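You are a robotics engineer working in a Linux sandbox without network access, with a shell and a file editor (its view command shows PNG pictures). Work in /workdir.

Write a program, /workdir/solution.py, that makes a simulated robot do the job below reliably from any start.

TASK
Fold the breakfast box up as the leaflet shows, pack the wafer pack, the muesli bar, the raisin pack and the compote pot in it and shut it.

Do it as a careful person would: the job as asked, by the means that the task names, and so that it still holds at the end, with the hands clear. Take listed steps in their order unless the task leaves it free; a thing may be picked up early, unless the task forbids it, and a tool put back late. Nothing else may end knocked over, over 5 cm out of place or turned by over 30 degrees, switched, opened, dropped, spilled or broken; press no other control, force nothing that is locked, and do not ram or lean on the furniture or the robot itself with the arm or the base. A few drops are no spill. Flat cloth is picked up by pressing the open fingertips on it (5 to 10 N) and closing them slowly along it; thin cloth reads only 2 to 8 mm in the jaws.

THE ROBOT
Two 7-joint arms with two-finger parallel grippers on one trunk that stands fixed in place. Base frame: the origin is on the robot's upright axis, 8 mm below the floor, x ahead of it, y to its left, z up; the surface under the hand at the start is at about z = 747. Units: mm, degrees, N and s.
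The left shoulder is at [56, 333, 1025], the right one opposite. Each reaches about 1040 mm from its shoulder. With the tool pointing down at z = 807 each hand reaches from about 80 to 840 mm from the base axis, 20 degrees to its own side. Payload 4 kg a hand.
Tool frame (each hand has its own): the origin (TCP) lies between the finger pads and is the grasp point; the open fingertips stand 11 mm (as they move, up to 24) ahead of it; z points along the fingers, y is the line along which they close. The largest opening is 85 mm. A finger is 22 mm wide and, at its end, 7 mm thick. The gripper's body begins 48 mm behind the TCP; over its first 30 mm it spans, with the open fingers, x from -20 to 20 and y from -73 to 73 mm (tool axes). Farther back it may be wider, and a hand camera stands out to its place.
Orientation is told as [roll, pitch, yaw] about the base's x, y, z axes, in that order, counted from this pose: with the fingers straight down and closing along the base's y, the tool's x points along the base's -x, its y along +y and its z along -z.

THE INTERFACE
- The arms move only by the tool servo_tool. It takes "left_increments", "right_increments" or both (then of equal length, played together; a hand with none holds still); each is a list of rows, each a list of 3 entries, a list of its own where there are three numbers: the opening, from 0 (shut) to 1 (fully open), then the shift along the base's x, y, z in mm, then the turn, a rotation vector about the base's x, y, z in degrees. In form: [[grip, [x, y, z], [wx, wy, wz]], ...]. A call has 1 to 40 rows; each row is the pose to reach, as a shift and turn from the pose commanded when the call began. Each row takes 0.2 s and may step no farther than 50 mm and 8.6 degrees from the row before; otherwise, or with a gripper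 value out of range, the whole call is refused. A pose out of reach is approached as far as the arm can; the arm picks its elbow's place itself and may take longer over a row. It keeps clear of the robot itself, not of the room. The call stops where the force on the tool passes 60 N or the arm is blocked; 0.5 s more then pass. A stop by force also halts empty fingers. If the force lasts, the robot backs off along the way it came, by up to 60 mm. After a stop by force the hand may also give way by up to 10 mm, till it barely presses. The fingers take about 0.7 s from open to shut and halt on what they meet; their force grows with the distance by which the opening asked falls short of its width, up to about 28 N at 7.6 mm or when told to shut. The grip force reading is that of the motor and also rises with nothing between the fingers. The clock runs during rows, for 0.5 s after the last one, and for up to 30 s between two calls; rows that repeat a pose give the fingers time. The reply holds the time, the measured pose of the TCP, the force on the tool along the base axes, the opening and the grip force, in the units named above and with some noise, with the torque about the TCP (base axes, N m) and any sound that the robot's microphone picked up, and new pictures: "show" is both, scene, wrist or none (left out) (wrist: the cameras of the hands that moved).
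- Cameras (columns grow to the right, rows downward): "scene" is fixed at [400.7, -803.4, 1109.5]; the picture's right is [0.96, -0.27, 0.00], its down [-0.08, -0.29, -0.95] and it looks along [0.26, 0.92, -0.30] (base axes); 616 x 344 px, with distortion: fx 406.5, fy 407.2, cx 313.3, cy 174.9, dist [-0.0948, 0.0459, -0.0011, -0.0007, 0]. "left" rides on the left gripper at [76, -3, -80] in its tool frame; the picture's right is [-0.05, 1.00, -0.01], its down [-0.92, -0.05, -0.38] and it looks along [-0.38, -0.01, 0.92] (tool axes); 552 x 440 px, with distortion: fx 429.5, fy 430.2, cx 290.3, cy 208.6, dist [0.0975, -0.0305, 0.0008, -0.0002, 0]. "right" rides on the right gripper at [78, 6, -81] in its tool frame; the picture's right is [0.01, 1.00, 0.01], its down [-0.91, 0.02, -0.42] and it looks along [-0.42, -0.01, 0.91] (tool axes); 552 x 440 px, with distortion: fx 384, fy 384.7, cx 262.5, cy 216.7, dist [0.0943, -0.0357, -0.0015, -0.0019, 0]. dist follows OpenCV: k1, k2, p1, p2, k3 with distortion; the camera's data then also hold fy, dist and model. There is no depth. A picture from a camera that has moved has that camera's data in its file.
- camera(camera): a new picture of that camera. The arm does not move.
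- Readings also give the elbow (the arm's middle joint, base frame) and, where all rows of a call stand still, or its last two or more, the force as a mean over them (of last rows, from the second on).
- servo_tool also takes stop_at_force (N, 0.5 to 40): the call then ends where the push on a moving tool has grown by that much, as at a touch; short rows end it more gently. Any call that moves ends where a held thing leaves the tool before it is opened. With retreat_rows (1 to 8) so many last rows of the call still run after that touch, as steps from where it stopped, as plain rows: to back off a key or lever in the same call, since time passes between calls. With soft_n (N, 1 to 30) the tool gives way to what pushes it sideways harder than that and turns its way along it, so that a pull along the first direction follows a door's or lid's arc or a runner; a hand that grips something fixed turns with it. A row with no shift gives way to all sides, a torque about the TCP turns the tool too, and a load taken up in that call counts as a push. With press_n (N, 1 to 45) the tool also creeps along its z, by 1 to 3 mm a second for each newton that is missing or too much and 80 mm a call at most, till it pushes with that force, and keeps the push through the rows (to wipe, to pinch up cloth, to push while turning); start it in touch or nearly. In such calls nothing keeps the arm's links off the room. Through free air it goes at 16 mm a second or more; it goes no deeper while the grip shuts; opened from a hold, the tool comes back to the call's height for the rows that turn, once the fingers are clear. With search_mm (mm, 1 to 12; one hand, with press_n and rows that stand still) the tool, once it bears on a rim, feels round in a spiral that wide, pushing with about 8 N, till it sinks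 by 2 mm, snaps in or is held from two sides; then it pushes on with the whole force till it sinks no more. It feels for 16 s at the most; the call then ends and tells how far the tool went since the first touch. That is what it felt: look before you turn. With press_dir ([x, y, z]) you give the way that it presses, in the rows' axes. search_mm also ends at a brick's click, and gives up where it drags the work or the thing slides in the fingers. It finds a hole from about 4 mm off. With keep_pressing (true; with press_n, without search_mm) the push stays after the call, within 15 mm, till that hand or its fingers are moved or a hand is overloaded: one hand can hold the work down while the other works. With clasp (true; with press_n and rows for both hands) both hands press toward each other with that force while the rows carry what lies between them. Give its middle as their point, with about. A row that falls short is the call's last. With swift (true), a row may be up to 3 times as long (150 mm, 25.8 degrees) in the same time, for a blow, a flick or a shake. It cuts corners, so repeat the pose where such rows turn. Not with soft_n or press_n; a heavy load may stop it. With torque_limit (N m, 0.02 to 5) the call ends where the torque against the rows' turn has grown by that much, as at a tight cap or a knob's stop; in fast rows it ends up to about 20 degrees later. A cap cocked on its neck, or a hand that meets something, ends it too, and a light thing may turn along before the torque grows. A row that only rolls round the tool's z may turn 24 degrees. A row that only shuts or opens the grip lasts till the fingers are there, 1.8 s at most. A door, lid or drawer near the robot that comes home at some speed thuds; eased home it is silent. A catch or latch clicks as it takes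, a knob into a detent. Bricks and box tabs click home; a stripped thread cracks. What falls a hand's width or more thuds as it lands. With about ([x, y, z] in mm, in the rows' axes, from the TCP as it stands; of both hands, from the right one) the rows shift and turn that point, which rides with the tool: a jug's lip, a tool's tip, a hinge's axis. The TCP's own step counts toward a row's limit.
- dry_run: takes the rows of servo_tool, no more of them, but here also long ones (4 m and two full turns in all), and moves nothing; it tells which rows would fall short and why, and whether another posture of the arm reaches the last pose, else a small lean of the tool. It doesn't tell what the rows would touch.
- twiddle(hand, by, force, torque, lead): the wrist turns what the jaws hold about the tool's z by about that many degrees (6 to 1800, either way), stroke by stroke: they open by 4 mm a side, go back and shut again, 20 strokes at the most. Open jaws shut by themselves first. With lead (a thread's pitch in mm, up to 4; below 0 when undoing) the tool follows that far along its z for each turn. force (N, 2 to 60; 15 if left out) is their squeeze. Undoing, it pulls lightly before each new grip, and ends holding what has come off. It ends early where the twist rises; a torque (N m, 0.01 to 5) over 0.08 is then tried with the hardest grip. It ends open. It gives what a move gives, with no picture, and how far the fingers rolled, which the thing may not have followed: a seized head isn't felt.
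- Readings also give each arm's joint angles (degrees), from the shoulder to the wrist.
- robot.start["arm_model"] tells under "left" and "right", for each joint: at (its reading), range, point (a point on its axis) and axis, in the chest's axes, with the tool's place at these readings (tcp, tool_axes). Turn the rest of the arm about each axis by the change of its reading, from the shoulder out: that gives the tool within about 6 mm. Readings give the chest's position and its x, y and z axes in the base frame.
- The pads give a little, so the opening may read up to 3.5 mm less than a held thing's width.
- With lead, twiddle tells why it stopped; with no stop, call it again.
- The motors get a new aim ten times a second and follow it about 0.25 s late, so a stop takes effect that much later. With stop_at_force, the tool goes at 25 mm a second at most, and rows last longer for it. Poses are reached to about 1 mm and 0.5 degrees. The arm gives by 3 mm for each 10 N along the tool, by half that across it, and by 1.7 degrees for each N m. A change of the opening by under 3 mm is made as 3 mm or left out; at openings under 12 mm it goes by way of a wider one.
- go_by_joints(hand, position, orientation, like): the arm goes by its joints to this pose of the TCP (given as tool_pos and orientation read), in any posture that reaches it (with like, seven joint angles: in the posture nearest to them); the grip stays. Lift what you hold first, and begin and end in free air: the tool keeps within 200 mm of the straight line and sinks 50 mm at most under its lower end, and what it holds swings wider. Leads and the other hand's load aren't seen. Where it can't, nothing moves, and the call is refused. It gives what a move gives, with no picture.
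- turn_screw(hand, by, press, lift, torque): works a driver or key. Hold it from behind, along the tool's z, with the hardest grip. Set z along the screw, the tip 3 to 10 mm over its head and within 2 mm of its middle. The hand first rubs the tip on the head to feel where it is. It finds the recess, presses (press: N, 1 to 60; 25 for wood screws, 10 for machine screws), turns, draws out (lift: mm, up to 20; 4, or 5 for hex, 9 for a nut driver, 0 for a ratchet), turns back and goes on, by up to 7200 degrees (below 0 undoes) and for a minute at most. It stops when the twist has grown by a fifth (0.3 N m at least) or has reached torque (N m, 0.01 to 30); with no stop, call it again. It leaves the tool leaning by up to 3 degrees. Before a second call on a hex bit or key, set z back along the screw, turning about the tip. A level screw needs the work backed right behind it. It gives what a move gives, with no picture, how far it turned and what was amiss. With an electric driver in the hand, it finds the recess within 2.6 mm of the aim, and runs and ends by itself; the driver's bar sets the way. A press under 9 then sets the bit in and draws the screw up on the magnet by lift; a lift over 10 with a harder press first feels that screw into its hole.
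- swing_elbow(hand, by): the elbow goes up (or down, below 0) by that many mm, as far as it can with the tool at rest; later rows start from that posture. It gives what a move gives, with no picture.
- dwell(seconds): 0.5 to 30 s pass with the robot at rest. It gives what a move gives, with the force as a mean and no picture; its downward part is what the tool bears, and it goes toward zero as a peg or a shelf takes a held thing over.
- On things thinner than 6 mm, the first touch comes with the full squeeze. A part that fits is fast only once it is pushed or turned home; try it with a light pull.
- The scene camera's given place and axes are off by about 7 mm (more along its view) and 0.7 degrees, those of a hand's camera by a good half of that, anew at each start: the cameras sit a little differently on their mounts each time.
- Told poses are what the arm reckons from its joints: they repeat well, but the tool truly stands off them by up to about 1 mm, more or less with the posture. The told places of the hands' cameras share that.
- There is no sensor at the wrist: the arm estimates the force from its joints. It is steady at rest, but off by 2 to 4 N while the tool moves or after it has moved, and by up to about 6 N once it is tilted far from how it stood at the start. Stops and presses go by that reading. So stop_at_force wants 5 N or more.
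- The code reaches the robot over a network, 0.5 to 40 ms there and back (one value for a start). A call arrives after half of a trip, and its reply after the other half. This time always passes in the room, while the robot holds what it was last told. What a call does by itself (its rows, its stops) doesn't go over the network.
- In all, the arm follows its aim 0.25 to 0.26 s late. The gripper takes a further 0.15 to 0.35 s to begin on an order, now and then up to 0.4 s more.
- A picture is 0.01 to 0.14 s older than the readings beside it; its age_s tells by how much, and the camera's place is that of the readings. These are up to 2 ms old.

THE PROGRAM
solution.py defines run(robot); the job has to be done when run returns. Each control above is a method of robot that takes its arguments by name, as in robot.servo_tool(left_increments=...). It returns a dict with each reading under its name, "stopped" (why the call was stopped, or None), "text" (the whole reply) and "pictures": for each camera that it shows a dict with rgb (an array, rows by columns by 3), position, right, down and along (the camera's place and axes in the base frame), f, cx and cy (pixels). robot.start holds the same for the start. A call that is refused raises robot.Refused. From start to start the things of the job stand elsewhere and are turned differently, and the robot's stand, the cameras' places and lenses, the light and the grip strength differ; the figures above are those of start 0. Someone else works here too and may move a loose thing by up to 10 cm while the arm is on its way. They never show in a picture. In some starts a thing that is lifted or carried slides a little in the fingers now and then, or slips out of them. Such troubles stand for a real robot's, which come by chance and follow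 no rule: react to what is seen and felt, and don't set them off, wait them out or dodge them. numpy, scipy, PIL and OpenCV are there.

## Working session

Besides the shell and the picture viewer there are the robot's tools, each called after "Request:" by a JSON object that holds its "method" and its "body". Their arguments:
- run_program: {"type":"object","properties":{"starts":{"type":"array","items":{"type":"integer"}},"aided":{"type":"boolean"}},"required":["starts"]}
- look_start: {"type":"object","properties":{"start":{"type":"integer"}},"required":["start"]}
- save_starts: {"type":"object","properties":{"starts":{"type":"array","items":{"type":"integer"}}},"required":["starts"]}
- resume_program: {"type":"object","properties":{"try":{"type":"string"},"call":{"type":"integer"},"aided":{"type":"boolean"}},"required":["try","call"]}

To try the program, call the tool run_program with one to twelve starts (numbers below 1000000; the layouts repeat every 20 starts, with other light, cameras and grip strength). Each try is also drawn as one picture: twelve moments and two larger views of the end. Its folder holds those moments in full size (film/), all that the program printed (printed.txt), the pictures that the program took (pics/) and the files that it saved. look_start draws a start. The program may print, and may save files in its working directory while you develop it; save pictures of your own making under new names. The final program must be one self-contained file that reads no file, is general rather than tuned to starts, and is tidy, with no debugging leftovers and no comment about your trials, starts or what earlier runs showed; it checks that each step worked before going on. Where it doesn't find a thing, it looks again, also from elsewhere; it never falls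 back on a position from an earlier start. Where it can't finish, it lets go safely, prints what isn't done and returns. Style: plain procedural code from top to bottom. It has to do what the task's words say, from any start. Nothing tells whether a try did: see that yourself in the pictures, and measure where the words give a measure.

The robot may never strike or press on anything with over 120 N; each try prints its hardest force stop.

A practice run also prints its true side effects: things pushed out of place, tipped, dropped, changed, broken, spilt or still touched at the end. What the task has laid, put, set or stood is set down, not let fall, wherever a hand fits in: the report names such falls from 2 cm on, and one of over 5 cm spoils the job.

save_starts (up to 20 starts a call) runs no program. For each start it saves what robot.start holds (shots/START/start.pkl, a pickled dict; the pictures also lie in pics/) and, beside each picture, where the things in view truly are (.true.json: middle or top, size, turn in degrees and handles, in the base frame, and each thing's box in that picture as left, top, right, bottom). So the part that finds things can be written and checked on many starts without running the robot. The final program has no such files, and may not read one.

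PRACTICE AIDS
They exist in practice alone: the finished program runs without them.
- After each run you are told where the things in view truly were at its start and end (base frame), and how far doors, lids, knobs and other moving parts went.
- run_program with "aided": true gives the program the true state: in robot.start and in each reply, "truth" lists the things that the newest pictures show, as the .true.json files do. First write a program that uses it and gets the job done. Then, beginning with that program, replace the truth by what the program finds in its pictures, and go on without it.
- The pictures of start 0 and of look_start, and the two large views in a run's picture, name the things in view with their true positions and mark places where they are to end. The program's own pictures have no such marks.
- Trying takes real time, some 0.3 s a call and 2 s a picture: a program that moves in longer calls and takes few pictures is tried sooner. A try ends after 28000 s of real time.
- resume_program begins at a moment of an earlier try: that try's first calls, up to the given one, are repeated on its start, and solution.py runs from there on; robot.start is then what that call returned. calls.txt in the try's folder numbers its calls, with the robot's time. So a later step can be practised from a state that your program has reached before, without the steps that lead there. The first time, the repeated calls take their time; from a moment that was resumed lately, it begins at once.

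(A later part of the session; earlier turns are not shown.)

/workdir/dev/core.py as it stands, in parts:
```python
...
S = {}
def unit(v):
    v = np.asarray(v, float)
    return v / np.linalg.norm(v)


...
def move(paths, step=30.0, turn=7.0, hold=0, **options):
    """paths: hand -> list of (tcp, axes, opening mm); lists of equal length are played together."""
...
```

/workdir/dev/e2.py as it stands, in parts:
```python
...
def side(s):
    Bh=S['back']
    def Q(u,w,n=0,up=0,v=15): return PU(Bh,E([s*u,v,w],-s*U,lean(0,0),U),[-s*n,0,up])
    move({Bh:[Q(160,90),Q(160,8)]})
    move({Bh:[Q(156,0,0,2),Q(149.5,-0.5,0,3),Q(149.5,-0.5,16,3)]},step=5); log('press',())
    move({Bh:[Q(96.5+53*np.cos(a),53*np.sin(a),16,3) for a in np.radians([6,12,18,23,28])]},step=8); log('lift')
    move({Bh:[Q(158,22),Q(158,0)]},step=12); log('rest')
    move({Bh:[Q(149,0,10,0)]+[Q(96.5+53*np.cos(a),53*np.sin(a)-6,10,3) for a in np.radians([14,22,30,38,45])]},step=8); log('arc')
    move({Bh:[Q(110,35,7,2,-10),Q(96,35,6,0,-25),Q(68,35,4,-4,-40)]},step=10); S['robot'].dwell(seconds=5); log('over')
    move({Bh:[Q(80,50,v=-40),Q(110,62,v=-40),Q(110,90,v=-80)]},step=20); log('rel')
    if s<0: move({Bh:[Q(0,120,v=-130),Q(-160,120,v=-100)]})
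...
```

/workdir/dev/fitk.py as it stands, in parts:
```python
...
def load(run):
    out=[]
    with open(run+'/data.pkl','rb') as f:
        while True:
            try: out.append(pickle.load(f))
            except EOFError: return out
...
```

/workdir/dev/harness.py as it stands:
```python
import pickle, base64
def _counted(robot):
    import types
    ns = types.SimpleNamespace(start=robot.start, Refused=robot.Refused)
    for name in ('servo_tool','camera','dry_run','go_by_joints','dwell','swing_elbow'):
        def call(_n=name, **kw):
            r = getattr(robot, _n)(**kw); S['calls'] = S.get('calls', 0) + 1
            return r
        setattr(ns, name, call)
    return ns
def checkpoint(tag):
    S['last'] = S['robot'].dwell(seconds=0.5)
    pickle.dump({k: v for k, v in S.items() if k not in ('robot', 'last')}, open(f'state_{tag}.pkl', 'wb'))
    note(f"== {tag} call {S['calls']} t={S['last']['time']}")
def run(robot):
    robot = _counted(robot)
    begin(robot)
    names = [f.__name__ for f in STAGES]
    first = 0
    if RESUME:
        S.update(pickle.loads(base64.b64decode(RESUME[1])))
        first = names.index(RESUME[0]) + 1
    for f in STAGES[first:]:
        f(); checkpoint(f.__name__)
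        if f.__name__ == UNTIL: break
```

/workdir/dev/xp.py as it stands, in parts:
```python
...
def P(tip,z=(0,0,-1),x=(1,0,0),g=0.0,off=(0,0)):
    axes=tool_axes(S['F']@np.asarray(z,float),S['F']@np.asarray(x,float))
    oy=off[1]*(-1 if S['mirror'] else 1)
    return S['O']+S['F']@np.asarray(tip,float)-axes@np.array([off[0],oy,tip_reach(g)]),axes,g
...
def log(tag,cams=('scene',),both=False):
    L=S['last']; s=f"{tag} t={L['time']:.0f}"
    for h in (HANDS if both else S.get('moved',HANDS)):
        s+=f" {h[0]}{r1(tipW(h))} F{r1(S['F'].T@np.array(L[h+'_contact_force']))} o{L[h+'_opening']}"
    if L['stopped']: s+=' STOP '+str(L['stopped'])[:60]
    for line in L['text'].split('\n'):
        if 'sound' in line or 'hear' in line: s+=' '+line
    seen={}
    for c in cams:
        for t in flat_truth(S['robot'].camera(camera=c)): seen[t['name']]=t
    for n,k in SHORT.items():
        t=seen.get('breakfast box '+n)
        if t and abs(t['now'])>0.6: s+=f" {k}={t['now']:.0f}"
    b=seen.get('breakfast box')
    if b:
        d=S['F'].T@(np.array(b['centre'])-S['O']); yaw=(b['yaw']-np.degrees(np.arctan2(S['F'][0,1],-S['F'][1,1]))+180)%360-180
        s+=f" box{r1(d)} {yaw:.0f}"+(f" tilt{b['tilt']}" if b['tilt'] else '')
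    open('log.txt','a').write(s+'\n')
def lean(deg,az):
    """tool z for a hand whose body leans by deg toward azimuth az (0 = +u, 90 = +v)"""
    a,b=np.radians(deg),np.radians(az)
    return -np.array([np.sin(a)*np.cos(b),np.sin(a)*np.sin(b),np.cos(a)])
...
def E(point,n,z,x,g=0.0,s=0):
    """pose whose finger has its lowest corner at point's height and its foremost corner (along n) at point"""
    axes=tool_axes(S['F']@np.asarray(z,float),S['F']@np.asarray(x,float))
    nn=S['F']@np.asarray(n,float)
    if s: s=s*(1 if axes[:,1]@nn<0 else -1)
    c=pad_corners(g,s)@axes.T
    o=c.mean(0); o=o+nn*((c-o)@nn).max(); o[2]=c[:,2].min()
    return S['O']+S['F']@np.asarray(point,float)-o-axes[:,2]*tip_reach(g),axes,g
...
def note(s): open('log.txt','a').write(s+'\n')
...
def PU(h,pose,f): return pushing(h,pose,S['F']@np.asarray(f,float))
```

Request:
{"method": "run_program", "body": {"starts": [11], "aided": true}}

```text
start 11: the program ran to its end; ended at 125 s after 78 calls; force stops 0; side effects: bb box is still touched; picture: runs/017_start11/film.png
truly, at the start (base frame, mm): breakfast box middle [405.0, -5.0, 742.0], turned 174.0 degrees; wafer pack middle [370.0, 458.0, 752.0], turned -25.0 degrees; breakfast box inside top [405.0, -6.0, 743.0], turned 174.0 degrees; muesli bar middle [555.0, 366.0, 750.0], turned 61.0 degrees; raisin pack middle [431.0, -482.0, 750.0], turned 74.0 degrees; compote pot middle [517.0, -421.0, 753.0], turned 38.0 degrees; breakfast box left lid wing middle [494.0, -239.0, 742.0], turned to 0.0 degrees (shut 90.0, open 0.0); breakfast box left back ear middle [516.0, -129.0, 742.0], turned to 0.0 degrees (shut 90.0, open 0.0); breakfast box inner wall middle [422.0, 167.0, 742.0], turned to -0.0 degrees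 (shut 90.0, open 0.0); breakfast box wall top middle [419.0, 138.0, 742.0], turned to -0.0 degrees (shut 90.0, open 0.0); breakfast box left front ear middle [539.0, 95.0, 742.0], turned to -0.0 degrees (shut 90.0, open 0.0); breakfast box front wall middle [416.0, 108.0, 742.0], turned to -0.0 degrees (shut 90.0, open 0.0); breakfast box lid middle [383.0, -225.0, 742.0], turned to 0.0 degrees (shut 90.0, open 0.0); breakfast box back wall middle [394.0, -117.0, 742.0], turned to -0.0 degrees (shut 90.0, open 0.0); breakfast box left side middle [527.0, -17.0, 742.0], turned to 0.0 degrees (shut 90.0, open 0.0); breakfast box lid flap middle [372.0, -328.0, 742.0], turned to 0.0 degrees (shut 90.0, open 0.0)
truly, at the end (base frame, mm): breakfast box middle [403.0, -2.0, 742.0], turned 174.0 degrees; wafer pack middle [370.0, 458.0, 752.0], turned -25.0 degrees; breakfast box inside top [403.0, -4.0, 743.0], turned 174.0 degrees; muesli bar middle [555.0, 366.0, 750.0], turned 61.0 degrees; compote pot middle [517.0, -421.0, 753.0], turned 38.0 degrees; breakfast box back wall middle [393.0, -115.0, 742.0], turned to 0.0 degrees (shut 90.0, open 0.0); breakfast box right side middle [281.0, 10.0, 742.0], turned to 0.2 degrees (shut 90.0, open 0.0); breakfast box left side middle [526.0, -14.0, 742.0], turned to 0.0 degrees (shut 90.0, open 0.0); breakfast box right back ear middle [270.0, -102.0, 742.0], turned to 0.0 degrees (shut 90.0, open 0.0); breakfast box left back ear middle [515.0, -126.0, 742.0], turned to 0.0 degrees (shut 90.0, open 0.0); breakfast box front wall middle [414.0, 110.0, 742.0], turned to -0.0 degrees (shut 90.0, open 0.0); breakfast box left front ear middle [537.0, 98.0, 742.0], turned to 0.0 degrees (shut 90.0, open 0.0); breakfast box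 wall top middle [417.0, 140.0, 742.0], turned to -0.0 degrees (shut 90.0, open 0.0); breakfast box inner wall middle [420.0, 169.0, 742.0], turned to -0.0 degrees (shut 90.0, open 0.0); breakfast box lid middle [382.0, -223.0, 742.0], turned to -0.0 degrees (shut 90.0, open 0.0); breakfast box right lid wing middle [270.0, -215.0, 742.0], turned to 0.0 degrees (shut 90.0, open 0.0)
truly, parts that move: breakfast box left lid wing turns from 90 (shut) to 0 (open) degrees: 0 at the start, 0 to 0 on the way, 0 at the end; breakfast box left back ear turns from 90 (shut) to 0 (open) degrees: 0 at the start, 0 to 0 on the way, 0 at the end; breakfast box inner wall turns from 90 (shut) to 0 (open) degrees: -0 at the start, -0 to -0 on the way, -0 at the end; breakfast box wall top turns from 90 (shut) to 0 (open) degrees: -0 at the start, -0 to -0 on the way, -0 at the end; breakfast box left front ear turns from 90 (shut) to 0 (open) degrees: -0 at the start, -0 to -0 on the way, 0 at the end; breakfast box front wall turns from 90 (shut) to 0 (open) degrees: -0 at the start, -0 to -0 on the way, -0 at the end; breakfast box lid turns from 90 (shut) to 0 (open) degrees: 0 at the start, 0 to 0 on the way, -0 at the end; breakfast box back wall turns from 90 (shut) to 0 (open) degrees: -0 at the start, -0 to -0 on the way, 0 at the end
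```

```bash
cd /workdir && ./L
```

```text
held t=22 l[0.2, 15.1, 2.3] F[1.6, 1.2, 44.3] o0.0 box[0.0, 0.0, 1.5] 0
== setup call 7 t=22.7
press t=28 r[-160.2, 16.0, 1.3] F[-16.5, 0.3, 0.6] o0.0
lift t=30 r[-144.2, 15.6, 27.6] F[0.6, 0.1, 0.1] o0.0 box[0.0, 0.0, 1.5] 0
rest t=32 r[-169.0, 14.9, 0.6] F[1.1, 0.1, -0.1] o0.0 box[0.0, 0.0, 1.5] 0
arc t=34 r[-138.3, 15.4, 34.2] F[-0.2, -0.1, -1.1] o0.0 box[0.0, 0.0, 1.5] 0
over t=37 r[-76.5, -40.1, 34.2] F[-0.5, 0.7, 0.6] o0.0 box[0.0, 0.0, 1.5] 0
rel t=44 r[-120.5, -79.4, 90.9] F[0.4, -0.7, 0.2] o0.0 box[0.0, 0.0, 1.5] 0
press t=51 r[150.7, 18.6, 2.7] F[3.4, -0.9, 4.2] o0.0
lift t=53 r[142.6, 19.2, 24.4] F[0.5, -0.4, 1.0] o0.0 box[0.0, 0.0, 1.5] 0
rest t=54 r[169.7, 15.1, 0.7] F[0.3, 0.6, 1.2] o0.0 box[0.0, 0.0, 1.5] 0
arc t=57 r[137.6, 17.4, 31.4] F[1.0, 0.4, -0.7] o0.0 box[0.0, 0.0, 1.5] 0
over t=60 r[75.0, -40.1, 31.6] F[1.6, 1.4, 0.4] o0.0 box[0.0, 0.0, 1.5] 0
rel t=68 r[120.9, -79.8, 89.9] F[0.1, 1.2, -0.5] o0.0 box[0.0, 0.0, 1.5] 0
== sides call 36 t=68.5
ear t=76 r[72.3, -53.0, 36.9] F[-0.1, -0.8, -0.5] o0.0 box[1.0, 0.1, 1.5] 0
rel t=82 r[59.1, -90.6, 105.8] F[1.2, -1.0, -1.6] o0.0 box[1.0, 0.1, 1.5] 0
ear t=88 r[-72.7, -53.0, 37.6] F[-0.0, -0.5, -1.3] o0.0 box[1.0, 0.1, 1.5] 0
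rel t=94 r[-58.6, -90.3, 106.2] F[1.4, 0.5, -1.7] o0.0 box[1.0, 0.1, 1.5] 0
ear t=107 l[-72.7, 53.1, 37.1] F[2.2, -1.2, 0.6] o0.0 box[0.0, 0.0, 1.5] 0
rel t=112 l[-58.7, 90.3, 106.4] F[-0.4, -1.0, -0.9] o0.0 box[0.0, 0.0, 1.5] 0
ear t=118 l[73.9, 52.9, 38.0] F[1.2, -2.1, 0.0] o0.0 box[0.0, 0.0, 1.5] 0
rel t=124 l[59.3, 90.5, 106.0] F[0.9, -0.3, -0.3] o0.0 box[0.0, 0.0, 1.5] 0
== ears call 78 t=124.7
```

```bash
cd /workdir && python3 - <<'E'
s=open('dev/e2.py').read()
s=s.replace("Q(156,0,0,2),Q(149.5,-0.5,0,3),Q(149.5,-0.5,16,3)","Q(158,0,0,-3),Q(149.5,-0.5,0,-4),Q(149.5,-0.5,16,-4)")
s=s.replace("log('rest')\n","log('rest'); assert S['ang'].get('Rs' if s<0 else 'Ls',0)>2\n")
open('dev/e2.py','w').write(s)
s=open('dev/xp.py').read()
s=s.replace("        if t and abs","        if t: S.setdefault('ang',{})[k]=t['now']\n        if t and abs")
open('dev/xp.py','w').write(s)
s=open('dev/harness.py').read()
s=s.replace("        f(); checkpoint(f.__name__)\n","""        try: f()
        except Exception:
            import traceback; note(traceback.format_exc()[-700:]); return
        checkpoint(f.__name__)
""")
open('dev/harness.py','w').write(s)
E
./B e2 -r 017 setup
```

```text
try 017_start11 call 7
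```

Request:
{"method": "resume_program", "body": {"try": "017_start11", "call": 7, "aided": true}}

```text
start 11: the program ran to its end; ended at 125 s after 71 calls; force stops 0; side effects: bb box is still touched; picture: runs/018_start11/film.png
truly, at the start (base frame, mm): breakfast box middle [405.0, -5.0, 742.0], turned 174.0 degrees; wafer pack middle [370.0, 458.0, 752.0], turned -25.0 degrees; breakfast box inside top [405.0, -6.0, 743.0], turned 174.0 degrees; muesli bar middle [555.0, 366.0, 750.0], turned 61.0 degrees; raisin pack middle [431.0, -482.0, 750.0], turned 74.0 degrees; compote pot middle [517.0, -421.0, 753.0], turned 38.0 degrees; breakfast box left lid wing middle [494.0, -239.0, 742.0], turned to 0.0 degrees (shut 90.0, open 0.0); breakfast box left back ear middle [516.0, -129.0, 742.0], turned to 0.0 degrees (shut 90.0, open 0.0); breakfast box inner wall middle [422.0, 167.0, 742.0], turned to -0.0 degrees (shut 90.0, open 0.0); breakfast box wall top middle [419.0, 138.0, 742.0], turned to -0.0 degrees (shut 90.0, open 0.0); breakfast box left front ear middle [539.0, 95.0, 742.0], turned to -0.0 degrees (shut 90.0, open 0.0); breakfast box front wall middle [416.0, 108.0, 742.0], turned to -0.0 degrees (shut 90.0, open 0.0); breakfast box lid middle [383.0, -225.0, 742.0], turned to 0.0 degrees (shut 90.0, open 0.0); breakfast box back wall middle [394.0, -117.0, 742.0], turned to -0.0 degrees (shut 90.0, open 0.0); breakfast box left side middle [527.0, -17.0, 742.0], turned to 0.0 degrees (shut 90.0, open 0.0); breakfast box lid flap middle [372.0, -328.0, 742.0], turned to 0.0 degrees (shut 90.0, open 0.0)
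truly, at the end (base frame, mm): breakfast box middle [403.0, -2.0, 742.0], turned 174.0 degrees; wafer pack middle [370.0, 458.0, 752.0], turned -25.0 degrees; breakfast box inside top [403.0, -4.0, 743.0], turned 174.0 degrees; muesli bar middle [555.0, 366.0, 750.0], turned 61.0 degrees; compote pot middle [517.0, -421.0, 753.0], turned 38.0 degrees; breakfast box back wall middle [392.0, -115.0, 742.0], turned to 0.0 degrees (shut 90.0, open 0.0); breakfast box right back ear middle [317.0, -81.0, 776.0], turned to 84.2 degrees (shut 90.0, open 0.0); breakfast box left back ear middle [472.0, -96.0, 776.0], turned to 83.1 degrees (shut 90.0, open 0.0); breakfast box left front ear middle [488.0, 76.0, 776.0], turned to 83.3 degrees (shut 90.0, open 0.0); breakfast box right side middle [298.0, 8.0, 767.0], turned to 70.8 degrees (shut 90.0, open 0.0); breakfast box left side middle [508.0, -13.0, 767.0], turned to 71.1 degrees (shut 90.0, open 0.0); breakfast box front wall middle [414.0, 110.0, 742.0], turned to 0.0 degrees (shut 90.0, open 0.0); breakfast box wall top middle [417.0, 140.0, 742.0], turned to -0.0 degrees (shut 90.0, open 0.0); breakfast box right front ear middle [334.0, 92.0, 776.0], turned to 83.0 degrees (shut 90.0, open 0.0); breakfast box inner wall middle [420.0, 169.0, 742.0], turned to -0.0 degrees (shut 90.0, open 0.0); breakfast box lid middle [381.0, -223.0, 742.0], turned to -0.0 degrees (shut 90.0, open 0.0)
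truly, parts that move: breakfast box left lid wing turns from 90 (shut) to 0 (open) degrees: 0 at the start, 0 to 0 on the way, 0 at the end; breakfast box left back ear turns from 90 (shut) to 0 (open) degrees: 0 at the start, 0 to 147 on the way, 83.1 at the end; breakfast box inner wall turns from 90 (shut) to 0 (open) degrees: -0 at the start, -0 to -0 on the way, -0 at the end; breakfast box wall top turns from 90 (shut) to 0 (open) degrees: -0 at the start, -0 to -0 on the way, -0 at the end; breakfast box left front ear turns from 90 (shut) to 0 (open) degrees: -0 at the start, -0 to 149.1 on the way, 83.3 at the end; breakfast box front wall turns from 90 (shut) to 0 (open) degrees: -0 at the start, -0 to -0 on the way, 0 at the end; breakfast box lid turns from 90 (shut) to 0 (open) degrees: 0 at the start, 0 to 0 on the way, -0 at the end; breakfast box back wall turns from 90 (shut) to 0 (open) degrees: -0 at the start, -0 to -0 on the way, 0 at the end
```

```bash
cd /workdir && ./L
```

```text
press t=28 r[-160.2, 14.0, -2.2] F[-15.5, -0.9, 0.9] o0.0
lift t=30 r[-152.1, 14.0, 27.1] F[-10.8, -1.7, 2.0] o0.0 Rs=33 box[0.0, 0.0, 1.5] 0
rest t=32 r[-168.5, 14.4, 0.2] F[0.7, 1.1, 0.3] o0.0 Rs=11 box[0.0, 0.0, 1.5] 0
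arc t=34 r[-141.2, 14.9, 32.2] F[-4.3, -2.2, -1.8] o0.0 Rs=52 box[0.0, 0.0, 1.5] 0
over t=37 r[-78.5, -39.0, 34.5] F[-3.5, 1.7, 1.4] o0.0 Rs=133 box[0.0, 0.0, 1.5] 0
rel t=44 r[-120.5, -79.7, 90.3] F[0.5, -1.1, 0.1] o0.0 Rs=77 box[0.0, 0.0, 1.5] 0
press t=51 r[160.7, 14.0, -0.4] F[18.3, -0.5, 3.9] o0.0
lift t=53 r[142.1, 18.8, 24.4] F[0.8, 0.3, 0.0] o0.0 Rs=77 Ls=4 box[0.0, 0.0, 1.5] 0
rest t=54 r[168.7, 15.1, 0.4] F[0.8, 0.6, 0.8] o0.0 Rs=77 Ls=4 box[0.0, 0.0, 1.5] 0
arc t=57 r[144.6, 16.7, 35.9] F[8.6, -0.1, 1.9] o0.0 Rs=77 Ls=47 box[0.0, 0.0, 1.5] 0
over t=60 r[78.0, -38.7, 34.5] F[3.7, 1.7, 0.9] o0.0 Rs=77 Ls=134 box[0.0, 0.0, 1.5] 0
rel t=68 r[121.1, -79.4, 90.0] F[1.0, -0.4, -1.3] o0.0 Rs=77 Ls=78 box[0.0, 0.0, 1.5] 0
== sides call 36 t=69.0
ear t=78 r[72.7, -53.5, 38.0] F[-0.2, -0.2, -0.2] o0.0 Rs=77 Ls=72 Lbe=147 box[0.0, 0.0, 1.5] 0
rel t=83 r[58.7, -90.8, 106.4] F[0.4, 1.3, -0.7] o0.0 Rs=77 Ls=72 Lbe=83 box[0.0, 0.0, 1.5] 0
ear t=89 r[-72.8, -53.7, 37.9] F[1.5, -0.3, 0.4] o0.0 Rs=70 Ls=72 Rbe=148 Lbe=83 box[0.0, 0.0, 1.5] 0
rel t=94 r[-59.2, -90.9, 106.9] F[0.4, -0.3, -1.4] o0.0 Rs=70 Ls=72 Rbe=84 Lbe=83 box[0.0, 0.0, 1.5] 0
ear t=107 l[-73.4, 53.1, 38.0] F[2.1, -1.4, 0.9] o0.0 Rs=72 Ls=72 Rfe=146 Rbe=84 Lbe=83 box[0.0, 0.0, 1.5] 0
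rel t=112 l[-59.8, 90.7, 106.2] F[1.0, -0.2, -0.5] o0.0 Rs=71 Ls=72 Rfe=83 Rbe=84 Lbe=83 box[0.0, 0.0, 1.5] 0
ear t=118 l[72.7, 53.1, 37.4] F[1.8, -0.5, 0.8] o0.0 Rs=71 Ls=72 Rfe=83 Lfe=147 Rbe=84 Lbe=83 box[0.0, 0.0, 1.5] 0
rel t=124 l[59.0, 91.4, 106.3] F[1.3, -2.1, 0.5] o0.0 Rs=71 Ls=71 Rfe=83 Lfe=83 Rbe=84 Lbe=83 box[0.0, 0.0, 1.5] 0
== ears call 78 t=124.6
```

```bash
cd /workdir && cat > dev/e3.py <<'E'
def wall1():
    Fh=S['front']
    def Q(v,w,n=0,up=0): return PU(Fh,E([0,v,w],-V,lean(0,0),V),[0,-n,up])
    move({Fh:[Q(210,100),Q(210,8)]})
    move({Fh:[Q(205,0,0,-3),Q(196.3,-0.5,0,-4),Q(196.3,-0.5,13,-4)]},step=5); log('press',())
    move({Fh:[Q(86.6+109.7*np.cos(a),109.7*np.sin(a),12,1.5) for a in np.radians([4,8,12,16,20,24,28,32])]},step=10); log('lift',(Fh,'scene'))
    move({Fh:[Q(206,50),Q(206,0)]},step=15); log('rest',(Fh,'scene'))
    move({Fh:[Q(196,2,6,0)]+[Q(86.6+108*np.cos(a),108*np.sin(a)-8,6,2) for a in np.radians([14,22,30,38,46,54])]},step=14); log('arc',(Fh,'scene'))
    move({Fh:[Q(200,75),Q(215,75)]},step=15); log('rest',(Fh,'scene'))
def wall2():
    Fh=S['front']
    def Q(v,w,ln,n=0,up=0,g=0): return PU(Fh,E([0,v,w],-V,lean(ln,90),U,g),[0,-n,up])
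    move({Fh:[Q(215,75,20),Q(205,25,20)]})
    move({Fh:[Q(86.6+97*np.cos(a),97*np.sin(a),20,3*np.sin(a),3*np.cos(a)) for a in np.radians([20,35,50,65,80,92])]},step=14); log('up',(Fh,'scene'))
    def A(b,ln,r=38): b=np.radians(b); return PU(Fh,P([0,84-r*np.sin(b)+7*np.cos(b),58+r*np.cos(b)+1.5*np.sin(b)],lean(ln,90)),[0,-7*np.cos(b),-7*np.sin(b)])
    move({Fh:[A(b,20-b/5) for b in (15,30,45)]},step=10); log('b45',(Fh,'scene'))
    move({Fh:[A(b,20-b/5) for b in (60,75,88)]},step=10); log('b88',(Fh,'scene'))
def wall3():
    Fh=S['front']
    sg=1 if P([0,0,0])[1][:,1]@S['F'][:,1]<0 else -1
    def K(v,w,ln,g,f=(0,0,0)): return PU(Fh,P([0,v,w],lean(ln,90),U,g,off=(0,sg*g/2)),f)
    move({Fh:[K(46,60,0,g,(0,-1,-6)) for g in (10,20,30,40,46,46)]}); log('open',(Fh,'scene'))
    move({Fh:[K(47,50,8,44,(0,0,-6)),K(49,38,12,42,(0,0,-6))]},step=6); log('down',(Fh,'scene'))
    move({Fh:[K(53,27,12,37,(0,0,-5))]},step=6); log('down',(Fh,'scene'))
    for g,ln in ((28,8),(20,4),(13,0),(0,0)):
        move({Fh:[K(88.1-max(g,9.8),26,ln,g,(0,0,-2)) if g else (*S['cmd'][Fh][:2],0.0)]},step=3,hold=2); log(f'shut{g}',(Fh,'scene'))
    move({Fh:P([0,83.2,26],g=30)},hold=3); log('open',(Fh,'scene'))
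    move({Fh:P([0,83.2,90],g=30)}); log('up',(Fh,'scene'))
STAGES=[setup,sides,ears,wall1,wall2,wall3]
E
./B e2 e3 -r 018 ears
```

```text
try 018_start11 call 78
```

Request:
{"method": "resume_program", "body": {"try": "018_start11", "call": 78, "aided": true}}

```text
start 11: the program ran to its end; ended at 166 s after 54 calls; force stops 0; side effects: bb box is still touched; picture: runs/019_start11/film.png
truly, at the start (base frame, mm): breakfast box middle [405.0, -5.0, 742.0], turned 174.0 degrees; wafer pack middle [370.0, 458.0, 752.0], turned -25.0 degrees; breakfast box inside top [405.0, -6.0, 743.0], turned 174.0 degrees; muesli bar middle [555.0, 366.0, 750.0], turned 61.0 degrees; raisin pack middle [431.0, -482.0, 750.0], turned 74.0 degrees; compote pot middle [517.0, -421.0, 753.0], turned 38.0 degrees; breakfast box left lid wing middle [494.0, -239.0, 742.0], turned to 0.0 degrees (shut 90.0, open 0.0); breakfast box left back ear middle [516.0, -129.0, 742.0], turned to 0.0 degrees (shut 90.0, open 0.0); breakfast box inner wall middle [422.0, 167.0, 742.0], turned to -0.0 degrees (shut 90.0, open 0.0); breakfast box wall top middle [419.0, 138.0, 742.0], turned to -0.0 degrees (shut 90.0, open 0.0); breakfast box left front ear middle [539.0, 95.0, 742.0], turned to -0.0 degrees (shut 90.0, open 0.0); breakfast box front wall middle [416.0, 108.0, 742.0], turned to -0.0 degrees (shut 90.0, open 0.0); breakfast box lid middle [383.0, -225.0, 742.0], turned to 0.0 degrees (shut 90.0, open 0.0); breakfast box back wall middle [394.0, -117.0, 742.0], turned to -0.0 degrees (shut 90.0, open 0.0); breakfast box left side middle [527.0, -17.0, 742.0], turned to 0.0 degrees (shut 90.0, open 0.0); breakfast box lid flap middle [372.0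, -328.0, 742.0], turned to 0.0 degrees (shut 90.0, open 0.0)
truly, at the end (base frame, mm): breakfast box middle [403.0, -3.0, 742.0], turned 174.0 degrees; wafer pack middle [370.0, 458.0, 752.0], turned -25.0 degrees; breakfast box inside top [403.0, -5.0, 743.0], turned 174.0 degrees; muesli bar middle [555.0, 366.0, 750.0], turned 61.0 degrees; breakfast box back wall middle [392.0, -116.0, 742.0], turned to 0.0 degrees (shut 90.0, open 0.0); breakfast box right back ear middle [317.0, -81.0, 776.0], turned to 84.2 degrees (shut 90.0, open 0.0); breakfast box left back ear middle [472.0, -97.0, 776.0], turned to 83.1 degrees (shut 90.0, open 0.0); breakfast box left front ear middle [488.0, 76.0, 776.0], turned to 83.3 degrees (shut 90.0, open 0.0); breakfast box right front ear middle [334.0, 91.0, 776.0], turned to 82.9 degrees (shut 90.0, open 0.0); breakfast box front wall middle [414.0, 110.0, 742.0], turned to 0.1 degrees (shut 90.0, open 0.0); breakfast box right side middle [298.0, 7.0, 767.0], turned to 70.8 degrees (shut 90.0, open 0.0); breakfast box left side middle [508.0, -13.0, 767.0], turned to 71.1 degrees (shut 90.0, open 0.0); breakfast box wall top middle [417.0, 140.0, 742.0], turned to 3.6 degrees (shut 90.0, open 0.0); breakfast box inner wall middle [420.0, 169.0, 743.0], turned to -1.6 degrees (shut 90.0, open 0.0); breakfast box lid middle [381.0, -223.0, 742.0], turned to -0.0 degrees (shut 90.0, open 0.0); breakfast box right lid wing middle [269.0, -216.0, 742.0], turned to 0.0 degrees (shut 90.0, open 0.0)
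truly, parts that move: breakfast box left lid wing turns from 90 (shut) to 0 (open) degrees: 0 at the start, 0 to 0 on the way, 0 at the end; breakfast box left back ear turns from 90 (shut) to 0 (open) degrees: 0 at the start, 0 to 147 on the way, 83.1 at the end; breakfast box inner wall turns from 90 (shut) to 0 (open) degrees: -0 at the start, -1.6 to -0 on the way, -1.6 at the end; breakfast box wall top turns from 90 (shut) to 0 (open) degrees: -0 at the start, -0.6 to 3.6 on the way, 3.6 at the end; breakfast box left front ear turns from 90 (shut) to 0 (open) degrees: -0 at the start, -0 to 149.1 on the way, 83.3 at the end; breakfast box front wall turns from 90 (shut) to 0 (open) degrees: -0 at the start, -0 to 1.4 on the way, 0.1 at the end; breakfast box lid turns from 90 (shut) to 0 (open) degrees: 0 at the start, 0 to 0 on the way, -0 at the end; breakfast box back wall turns from 90 (shut) to 0 (open) degrees: -0 at the start, -0 to -0 on the way, 0 at the end
```

```bash
cd /workdir && ./L
```

```text
press t=131 l[-1.4, 207.7, -0.6] F[3.8, 10.4, 3.7] o0.0
lift t=133 l[-0.6, 183.3, 59.3] F[1.9, -1.4, 0.2] o0.0 Rs=71 Ls=71 Rfe=83 Lfe=83 Rbe=84 Lbe=83 Fw=1 box[0.1, -1.0, 1.5] 0
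rest t=135 l[-0.3, 216.6, -0.5] F[3.3, -1.2, 0.9] o0.0 Rs=71 Ls=71 Rfe=83 Lfe=83 Rbe=84 Lbe=83 Fw=1 box[0.1, -1.0, 1.5] 0
arc t=138 l[-0.2, 157.1, 80.6] F[2.1, 0.5, 0.6] o0.0 Rs=71 Ls=71 Rfe=83 Lfe=83 Rbe=84 Lbe=83 Top=4 In=-2 box[0.1, -1.0, 1.5] 0
rest t=140 l[-0.4, 225.6, 75.4] F[1.3, -1.5, -1.1] o0.0 Rs=71 Ls=71 Rfe=83 Lfe=83 Rbe=84 Lbe=83 Top=4 In=-2 box[0.1, -1.0, 1.5] 0
== wall1 call 93 t=140.8
up t=148 l[-1.3, 88.1, 99.1] F[2.7, -0.1, -0.1] o0.0 Rs=71 Ls=71 Rfe=83 Lfe=83 Rbe=84 Lbe=83 Top=4 In=-2 box[0.1, -1.0, 1.5] 0
b45 t=150 l[-1.4, 59.6, 83.7] F[0.5, -0.8, 0.7] o0.0 Rs=71 Ls=71 Rfe=83 Lfe=83 Rbe=84 Lbe=83 Top=4 In=-2 box[0.1, -1.0, 1.5] 0
b88 t=151 l[-1.9, 47.7, 57.6] F[1.5, -0.1, -0.5] o0.0 Rs=71 Ls=71 Rfe=83 Lfe=83 Rbe=84 Lbe=83 Top=4 In=-2 box[0.1, -1.0, 1.5] 0
== wall2 call 104 t=152.1
open t=154 l[-1.3, 69.5, 57.1] F[1.6, -1.1, 0.0] o45.9 Rs=71 Ls=71 Rfe=83 Lfe=83 Rbe=84 Lbe=83 Top=4 In=-2 box[0.1, -1.0, 1.5] 0
down t=156 l[-1.2, 70.9, 30.4] F[1.7, -1.1, 0.9] o42.9 Rs=71 Ls=71 Rfe=83 Lfe=83 Rbe=84 Lbe=83 Top=4 In=-2 box[0.1, -1.0, 1.5] 0
down t=156 l[-1.2, 71.5, 20.4] F[1.7, -1.4, 1.0] o36.6 Rs=71 Ls=71 Rfe=83 Lfe=83 Rbe=84 Lbe=83 Top=4 In=-2 box[0.1, -1.0, 1.5] 0
shut28 t=158 l[-0.7, 74.5, 22.9] F[0.9, -2.2, 0.4] o28.1 Rs=71 Ls=71 Rfe=83 Lfe=83 Rbe=84 Lbe=83 Top=4 In=-2 box[0.1, -1.0, 1.5] 0
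shut20 t=159 l[-0.5, 78.6, 24.7] F[-0.1, -1.9, -0.2] o20.0 Rs=71 Ls=71 Rfe=83 Lfe=83 Rbe=84 Lbe=83 Top=4 In=-2 box[0.1, -1.0, 1.5] 0
shut13 t=160 l[-0.4, 82.2, 25.3] F[0.9, -2.7, -1.5] o12.9 Rs=71 Ls=71 Rfe=83 Lfe=83 Rbe=84 Lbe=83 Top=4 In=-2 box[0.1, -1.0, 1.5] 0
shut0 t=162 l[-0.8, 82.2, 25.8] F[0.8, -2.6, -1.4] o0.0 Rs=71 Ls=71 Rfe=83 Lfe=83 Rbe=84 Lbe=83 Top=4 In=-2 box[0.1, -1.0, 1.5] 0
open t=163 l[-0.3, 83.3, 26.1] F[1.5, -3.1, -1.3] o30.0 Rs=71 Ls=71 Rfe=83 Lfe=83 Rbe=84 Lbe=83 Top=4 In=-2 box[0.1, -1.0, 1.5] 0
up t=165 l[-0.2, 84.2, 90.0] F[1.8, -2.8, -0.2] o30.0 Rs=71 Ls=71 Rfe=83 Lfe=83 Rbe=84 Lbe=83 Top=4 In=-2 box[0.1, -1.0, 1.5] 0
== wall3 call 132 t=165.6
```

```bash
cd /workdir && cat >> dev/e2.py <<'E'
def raise_edge(hand,hinge,out,along,radius,g,x,push,lift,top=46):
    """A: finger toward +along, at hinge; B: the other."""
    F=S['F']; hinge=np.asarray(hinge,float); gap=g+6
    def at(f,r,w,n,up,rise,ahead,op=g):
        e=unit(along*gap+W*rise-out*ahead); o=unit(out-e*(out@e)); o[2]=0; o=unit(o-e*(o@e))
        z=np.cross(e,o); z*=-np.sign(z[2])
        tip=hinge+out*r+W*w+(along*0 if f>0 else -along*gap)+o*11-e*f*(op/2+3)
        return PU(hand,P(tip,z,o*np.sign(o@x),op),-out*n+W*up)
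    R=radius
    move({hand:[at(1,R+10,90,0,0,-1,5),at(1,R+10,8,0,0,-1,5)]})
    move({hand:[at(1,R+8,0,0,-3,-1,5),at(1,R,-0.5,0,-4,-1,5),at(1,R,-0.5,push,-4,-1,5)]},step=5); log('press',())
    r=np.sqrt(R*R-49)
    move({hand:[at(1,r,7,push,lift/2,7,5),at(1,r,7,push,lift/2,7,0),at(-1,r,0,push*.8,lift/2,7,-5)]},step=4,turn=3); log('swap',(hand,'scene'))
    move({hand:[at(-1,R*np.cos(np.radians(a)),R*np.sin(np.radians(a))-7,push*.7,lift,7*k,-5*k,g*k) for a,k in ((14,1),(22,1),(30,.7),(38,.35),(top,0))]},step=R/7); log('arc',(hand,'scene'))
E
python3 - <<'E'
s=open('dev/e3.py').read()
a=s.index('def wall1'); b=s.index('def wall2')
s=s[:a]+'''def wall1():
    Fh=S['front']
    raise_edge(Fh,[46,86.6,0],V,U,112.7,85,V,11,1.5); assert S['ang']['Fw']>15
'''+s[b:]
s=s.replace("    move({Fh:[Q(215,75,20),Q(205,25,20)]})\n","    move({Fh:[E([0,215,70],-V,lean(0,0),V),Q(215,75,20),Q(205,15,20)]}); log('rest',(Fh,'scene'))\n")
open('dev/e3.py','w').write(s)
s=open('dev/xp.py').read()
s=s.replace("        if t: S.setdefault('ang',{})[k]=t['now']\n        if t and abs(t['now'])>0.6: s+=f\" {k}={t['now']:.0f}\"","        if t and abs(t['now']-S.setdefault('shown',{}).get(k,0))>1.2: s+=f\" {k}={t['now']:.0f}\"; S['shown'][k]=t['now']\n        if t: S.setdefault('ang',{})[k]=t['now']")
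open('dev/xp.py','w').write(s)
E
./B e2 e3 -r 018 ears
```

```text
try 018_start11 call 78
```

Request:
{"method": "resume_program", "body": {"try": "018_start11", "call": 78, "aided": true}}

```text
start 11: the program ran to its end; ended at 160 s after 50 calls; force stops 0; side effects: bb box is still touched; picture: runs/020_start11/film.png
truly, at the start (base frame, mm): breakfast box middle [405.0, -5.0, 742.0], turned 174.0 degrees; wafer pack middle [370.0, 458.0, 752.0], turned -25.0 degrees; breakfast box inside top [405.0, -6.0, 743.0], turned 174.0 degrees; muesli bar middle [555.0, 366.0, 750.0], turned 61.0 degrees; raisin pack middle [431.0, -482.0, 750.0], turned 74.0 degrees; compote pot middle [517.0, -421.0, 753.0], turned 38.0 degrees; breakfast box left lid wing middle [494.0, -239.0, 742.0], turned to 0.0 degrees (shut 90.0, open 0.0); breakfast box left back ear middle [516.0, -129.0, 742.0], turned to 0.0 degrees (shut 90.0, open 0.0); breakfast box inner wall middle [422.0, 167.0, 742.0], turned to -0.0 degrees (shut 90.0, open 0.0); breakfast box wall top middle [419.0, 138.0, 742.0], turned to -0.0 degrees (shut 90.0, open 0.0); breakfast box left front ear middle [539.0, 95.0, 742.0], turned to -0.0 degrees (shut 90.0, open 0.0); breakfast box front wall middle [416.0, 108.0, 742.0], turned to -0.0 degrees (shut 90.0, open 0.0); breakfast box lid middle [383.0, -225.0, 742.0], turned to 0.0 degrees (shut 90.0, open 0.0); breakfast box back wall middle [394.0, -117.0, 742.0], turned to -0.0 degrees (shut 90.0, open 0.0); breakfast box left side middle [527.0, -17.0, 742.0], turned to 0.0 degrees (shut 90.0, open 0.0); breakfast box lid flap middle [372.0, -328.0, 742.0], turned to 0.0 degrees (shut 90.0, open 0.0)
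truly, at the end (base frame, mm): breakfast box middle [403.0, -3.0, 742.0], turned 174.0 degrees; wafer pack middle [370.0, 458.0, 752.0], turned -25.0 degrees; breakfast box inside top [403.0, -4.0, 743.0], turned 174.0 degrees; muesli bar middle [555.0, 366.0, 750.0], turned 61.0 degrees; breakfast box back wall middle [392.0, -115.0, 742.0], turned to 0.0 degrees (shut 90.0, open 0.0); breakfast box right back ear middle [317.0, -81.0, 776.0], turned to 84.2 degrees (shut 90.0, open 0.0); breakfast box left back ear middle [472.0, -96.0, 776.0], turned to 83.1 degrees (shut 90.0, open 0.0); breakfast box left front ear middle [488.0, 76.0, 776.0], turned to 83.3 degrees (shut 90.0, open 0.0); breakfast box front wall middle [414.0, 110.0, 747.0], turned to 12.1 degrees (shut 90.0, open 0.0); breakfast box right front ear middle [334.0, 91.0, 776.0], turned to 82.9 degrees (shut 90.0, open 0.0); breakfast box wall top middle [417.0, 139.0, 754.0], turned to -0.1 degrees (shut 90.0, open 0.0); breakfast box right side middle [298.0, 7.0, 767.0], turned to 70.8 degrees (shut 90.0, open 0.0); breakfast box left side middle [508.0, -13.0, 767.0], turned to 71.1 degrees (shut 90.0, open 0.0); breakfast box inner wall middle [419.0, 167.0, 760.0], turned to 0.2 degrees (shut 90.0, open 0.0); breakfast box lid middle [382.0, -223.0, 742.0], turned to -0.0 degrees (shut 90.0, open 0.0); breakfast box right lid wing middle [269.0, -215.0, 742.0], turned to 0.0 degrees (shut 90.0, open 0.0)
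truly, parts that move: breakfast box left lid wing turns from 90 (shut) to 0 (open) degrees: 0 at the start, 0 to 0 on the way, 0 at the end; breakfast box left back ear turns from 90 (shut) to 0 (open) degrees: 0 at the start, 0 to 83.1 on the way, 83.1 at the end; breakfast box inner wall turns from 90 (shut) to 0 (open) degrees: -0 at the start, -0 to 11 on the way, 0.2 at the end; breakfast box wall top turns from 90 (shut) to 0 (open) degrees: -0 at the start, -0.1 to 12 on the way, -0.1 at the end; breakfast box left front ear turns from 90 (shut) to 0 (open) degrees: -0 at the start, -0 to 83.3 on the way, 83.3 at the end; breakfast box front wall turns from 90 (shut) to 0 (open) degrees: -0 at the start, -0 to 35.8 on the way, 12.1 at the end; breakfast box lid turns from 90 (shut) to 0 (open) degrees: 0 at the start, 0 to 0 on the way, -0 at the end; breakfast box back wall turns from 90 (shut) to 0 (open) degrees: -0 at the start, -0 to -0 on the way, 0 at the end
```

```bash
cd /workdir && ./L
```

```text
press t=130 l[-0.1, 212.7, -0.3] F[3.4, 8.2, 2.5] o85.1
swap t=132 l[-0.7, 211.4, 3.1] F[1.9, 5.4, 0.8] o84.7 Rs=71 Ls=71 Rfe=83 Lfe=83 Rbe=84 Lbe=83 Fw=2 Top=2 box[0.1, -1.0, 1.5] 0
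arc t=134 l[-42.0, 173.2, 75.1] F[2.6, 2.7, 0.1] o0.0 Fw=36 Top=12 In=11 box[0.1, -1.0, 1.5] 0
== wall1 call 87 t=135.2
rest t=137 l[-6.9, 218.2, 70.8] F[2.3, -1.6, 1.5] o0.0 STOP stopped in row 3 (left hand): the held thing left the tool;  Fw=12 Top=-0 In=0 box[0.1, -1.0, 1.5] 0
up t=142 l[-0.6, 87.8, 99.5] F[1.6, -0.3, -0.9] o0.0 box[0.1, -1.0, 1.5] 0
b45 t=144 l[-1.0, 59.2, 83.5] F[1.8, -1.1, 1.2] o0.0 box[0.1, -1.0, 1.5] 0
b88 t=145 l[-0.9, 46.6, 57.2] F[2.2, -1.9, 0.4] o0.0 box[0.1, -1.0, 1.5] 0
== wall2 call 100 t=146.4
open t=148 l[-0.8, 68.7, 57.6] F[3.0, -2.6, -0.3] o46.2 box[0.1, -1.0, 1.5] 0
down t=150 l[-0.9, 69.7, 30.6] F[0.6, -0.7, 0.4] o43.3 box[0.1, -1.0, 1.5] 0
down t=151 l[-0.9, 71.8, 21.2] F[0.5, -0.9, 0.1] o37.4 box[0.1, -1.0, 1.5] 0
shut28 t=152 l[-0.0, 73.9, 22.9] F[0.6, -1.2, 0.4] o28.5 box[0.1, -1.0, 1.5] 0
shut20 t=154 l[0.1, 78.1, 24.6] F[1.3, -1.2, 0.7] o20.4 box[0.1, -1.0, 1.5] 0
shut13 t=155 l[0.0, 81.6, 24.8] F[1.4, -1.1, 0.9] o13.3 box[0.1, -1.0, 1.5] 0
shut0 t=156 l[-0.1, 81.6, 25.1] F[1.4, -1.2, 0.9] o0.0 box[0.1, -1.0, 1.5] 0
open t=158 l[0.6, 83.4, 25.5] F[1.3, -1.3, 0.2] o30.0 box[0.1, -1.0, 1.5] 0
up t=159 l[-0.3, 83.0, 90.3] F[-0.3, -1.4, -1.5] o30.0 box[0.1, -1.0, 1.5] 0
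== wall3 call 128 t=159.8
```

```bash
cd /workdir && python3 - <<'E'
import sys; sys.path.insert(0,'dev')
import pickle
f=open('runs/020_start11/data.pkl','rb')
while True:
    d=pickle.load(f)
    if d['stopped']: print(d['stopped']); print(d['text'][:900]); break
s=open('dev/e3.py').read()
a=s.index("    move({Fh:[E([0,215,70]"); b=s.index("    def A(b")
s=s[:a]+'''    def T(u,a,ln,k):
        a=np.radians(a); return PU(Fh,E([u,86.6+97*np.cos(a),97*np.sin(a)],-V,lean(ln,90),[np.sin(np.radians(k)),np.cos(np.radians(k)),0]),[0,-3*np.sin(a),3*np.cos(a)])
    move({Fh:[T(-30,50,5,30),T(-15,65,12,60),T(0,80,20,90),T(0,92,20,90)]},step=14); log('up',(Fh,'scene'))
'''+s[b:]
open('dev/e3.py','w').write(s)
E
./B e2 e3 -r 020 wall1
```

```text
stopped in row 3 (left hand): the held thing left the tool; the commanded pose is now the measured one
time: 136.6
left_tool_pos: [418.9, 215.7, 835.5]
left_orientation: [0.0, 0.1, -96.1]
left_contact_force: [2.1, -1.8, 1.5]
left_ft_torque: [0.24, 0.12, -0.09]
left_opening: 0.0
left_grip_force: 23.6
left_joint angles: [46.9, 31.3, 40.9, 117.9, -30.7, 41.6, -70.4]
left_elbow: [216.8, 171.9, 1381.9]
right_tool_pos: [397.2, -57.9, 766.2]
right_orientation: [-25.1, 0.1, 174.0]
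right_contact_force: [-0.8, -1.2, 3.8]
right_ft_torque: [0.03, -0.11, 0.14]
right_opening: 0.0
right_grip_force: 22.1
right_joint angles: [0.2, 45.3, -32.8, 123.9, 13.5, 3.3, -41.5]
right_elbow: [356.9, -335.0, 1322.8]
left joints allow a turn about the tool's z of: [340.0, -140.0]
chest position: [0.1, 0.1, 1024.8]
chest axes: [[1.0, 0.0, 0.0], [0.0, 1.0, 0.0001], [0.0, -0.0001, 1.0]]
stopped in row 3 (left hand): the held thing left the tool; the commanded pose is now the measured one
try 020_start11 call 87
```

Request:
{"method": "resume_program", "body": {"try": "020_start11", "call": 87, "aided": true}}

```text
start 11: the program ran to its end; ended at 157 s after 38 calls; force stops 0; side effects: bb box is still touched; picture: runs/021_start11/film.png
truly, at the start (base frame, mm): breakfast box middle [405.0, -5.0, 742.0], turned 174.0 degrees; wafer pack middle [370.0, 458.0, 752.0], turned -25.0 degrees; breakfast box inside top [405.0, -6.0, 743.0], turned 174.0 degrees; muesli bar middle [555.0, 366.0, 750.0], turned 61.0 degrees; raisin pack middle [431.0, -482.0, 750.0], turned 74.0 degrees; compote pot middle [517.0, -421.0, 753.0], turned 38.0 degrees; breakfast box left lid wing middle [494.0, -239.0, 742.0], turned to 0.0 degrees (shut 90.0, open 0.0); breakfast box left back ear middle [516.0, -129.0, 742.0], turned to 0.0 degrees (shut 90.0, open 0.0); breakfast box inner wall middle [422.0, 167.0, 742.0], turned to -0.0 degrees (shut 90.0, open 0.0); breakfast box wall top middle [419.0, 138.0, 742.0], turned to -0.0 degrees (shut 90.0, open 0.0); breakfast box left front ear middle [539.0, 95.0, 742.0], turned to -0.0 degrees (shut 90.0, open 0.0); breakfast box front wall middle [416.0, 108.0, 742.0], turned to -0.0 degrees (shut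 90.0, open 0.0); breakfast box lid middle [383.0, -225.0, 742.0], turned to 0.0 degrees (shut 90.0, open 0.0); breakfast box back wall middle [394.0, -117.0, 742.0], turned to -0.0 degrees (shut 90.0, open 0.0); breakfast box left side middle [527.0, -17.0, 742.0], turned to 0.0 degrees (shut 90.0, open 0.0); breakfast box lid flap middle [372.0, -328.0, 742.0], turned to 0.0 degrees (shut 90.0, open 0.0)
truly, at the end (base frame, mm): breakfast box middle [400.0, -136.0, 742.0], turned 174.0 degrees; wafer pack middle [370.0, 458.0, 752.0], turned -25.0 degrees; muesli bar middle [555.0, 366.0, 750.0], turned 61.0 degrees; breakfast box front wall middle [411.0, -24.0, 749.0], turned to 15.4 degrees (shut 90.0, open 0.0); breakfast box wall top middle [414.0, 5.0, 757.0], turned to -0.1 degrees (shut 90.0, open 0.0); breakfast box right front ear middle [331.0, -41.0, 776.0], turned to 81.8 degrees (shut 90.0, open 0.0); breakfast box left front ear middle [486.0, -57.0, 776.0], turned to 82.2 degrees (shut 90.0, open 0.0); breakfast box inner wall middle [417.0, 33.0, 765.0], turned to 0.1 degrees (shut 90.0, open 0.0); breakfast box right side middle [295.0, -125.0, 767.0], turned to 70.8 degrees (shut 90.0, open 0.0); breakfast box left side middle [505.0, -146.0, 767.0], turned to 71.1 degrees (shut 90.0, open 0.0); breakfast box right back ear middle [314.0, -214.0, 776.0], turned to 83.0 degrees (shut 90.0, open 0.0); breakfast box back wall middle [389.0, -248.0, 742.0], turned to -0.0 degrees (shut 90.0, open 0.0); breakfast box lid middle [378.0, -356.0, 742.0], turned to 0.0 degrees (shut 90.0, open 0.0); breakfast box right lid wing middle [266.0, -348.0, 742.0], turned to 0.0 degrees (shut 90.0, open 0.0); breakfast box leaflet middle [782.0, -82.0, 873.0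], turned -95.0 degrees; breakfast box lid flap middle [368.0, -459.0, 742.0], turned to 0.0 degrees (shut 90.0, open 0.0)
truly, parts that move: breakfast box left lid wing turns from 90 (shut) to 0 (open) degrees: 0 at the start, 0 to 0 on the way, 0 at the end; breakfast box left back ear turns from 90 (shut) to 0 (open) degrees: 0 at the start, 0 to 83.1 on the way, 82 at the end; breakfast box inner wall turns from 90 (shut) to 0 (open) degrees: -0 at the start, -0 to 11 on the way, 0.1 at the end; breakfast box wall top turns from 90 (shut) to 0 (open) degrees: -0 at the start, -0.1 to 12 on the way, -0.1 at the end; breakfast box left front ear turns from 90 (shut) to 0 (open) degrees: -0 at the start, -0 to 83.3 on the way, 82.2 at the end; breakfast box front wall turns from 90 (shut) to 0 (open) degrees: -0 at the start, -0 to 47.3 on the way, 15.4 at the end; breakfast box lid turns from 90 (shut) to 0 (open) degrees: 0 at the start, 0 to 0 on the way, 0 at the end; breakfast box back wall turns from 90 (shut) to 0 (open) degrees: -0 at the start, -0 to 0.8 on the way, -0 at the end
```

```bash
cd /workdir && ./L
```

```text
up t=137 l[-36.1, 166.3, 75.1] F[2.0, 1.1, 1.0] o0.0 STOP stopped in row 3 (left hand): the held thing left the tool;  Fw=39 Top=8 In=7 box[-0.4, -6.1, 2.5] 1 tilt1
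b45 t=138 l[-27.9, 149.3, 79.8] F[1.5, 1.7, 0.6] o0.0 STOP stopped in row 3 (left hand): the held thing left the tool;  Fw=47 box[1.4, -12.9, 1.5] 0
b88 t=141 l[-0.9, 48.2, 58.1] F[1.4, 2.4, 1.6] o0.0 Rfe=82 Rbe=83 Fw=30 Top=5 In=5 box[11.2, -135.6, 1.5] 1
== wall2 call 97 t=142.3
open t=144 l[-0.8, 69.3, 57.3] F[3.0, -0.4, 0.1] o45.9 box[10.3, -136.7, 1.5] 1
down t=146 l[-0.7, 70.5, 31.7] F[1.6, 2.6, 2.7] o42.5 Fw=20 Top=2 In=2 box[10.4, -137.7, 1.5] 1
down t=148 l[-0.5, 71.8, 21.2] F[2.4, 2.5, 2.8] o38.1 Fw=15 box[10.4, -137.7, 1.5] 0
shut28 t=149 l[-0.7, 74.2, 23.8] F[1.1, 1.7, 0.9] o28.1 Top=-0 In=0 box[10.4, -137.7, 1.5] 0
shut20 t=150 l[0.4, 78.2, 24.7] F[1.9, -0.8, 0.5] o20.0 box[11.0, -133.6, 1.5] 0
shut13 t=152 l[-0.2, 81.6, 24.8] F[1.1, -1.2, 0.4] o13.3 box[11.0, -133.6, 1.5] 0
shut0 t=153 l[-0.2, 81.6, 25.1] F[1.1, -1.3, 0.3] o0.0 box[11.0, -133.6, 1.5] 0
open t=155 l[0.2, 83.3, 26.9] F[0.8, -1.2, 0.2] o30.0 box[11.0, -133.6, 1.5] 0
up t=156 l[-0.1, 82.7, 90.4] F[2.3, -1.7, -1.2] o30.0 box[11.0, -133.6, 1.5] 0
== wall3 call 125 t=156.8
```

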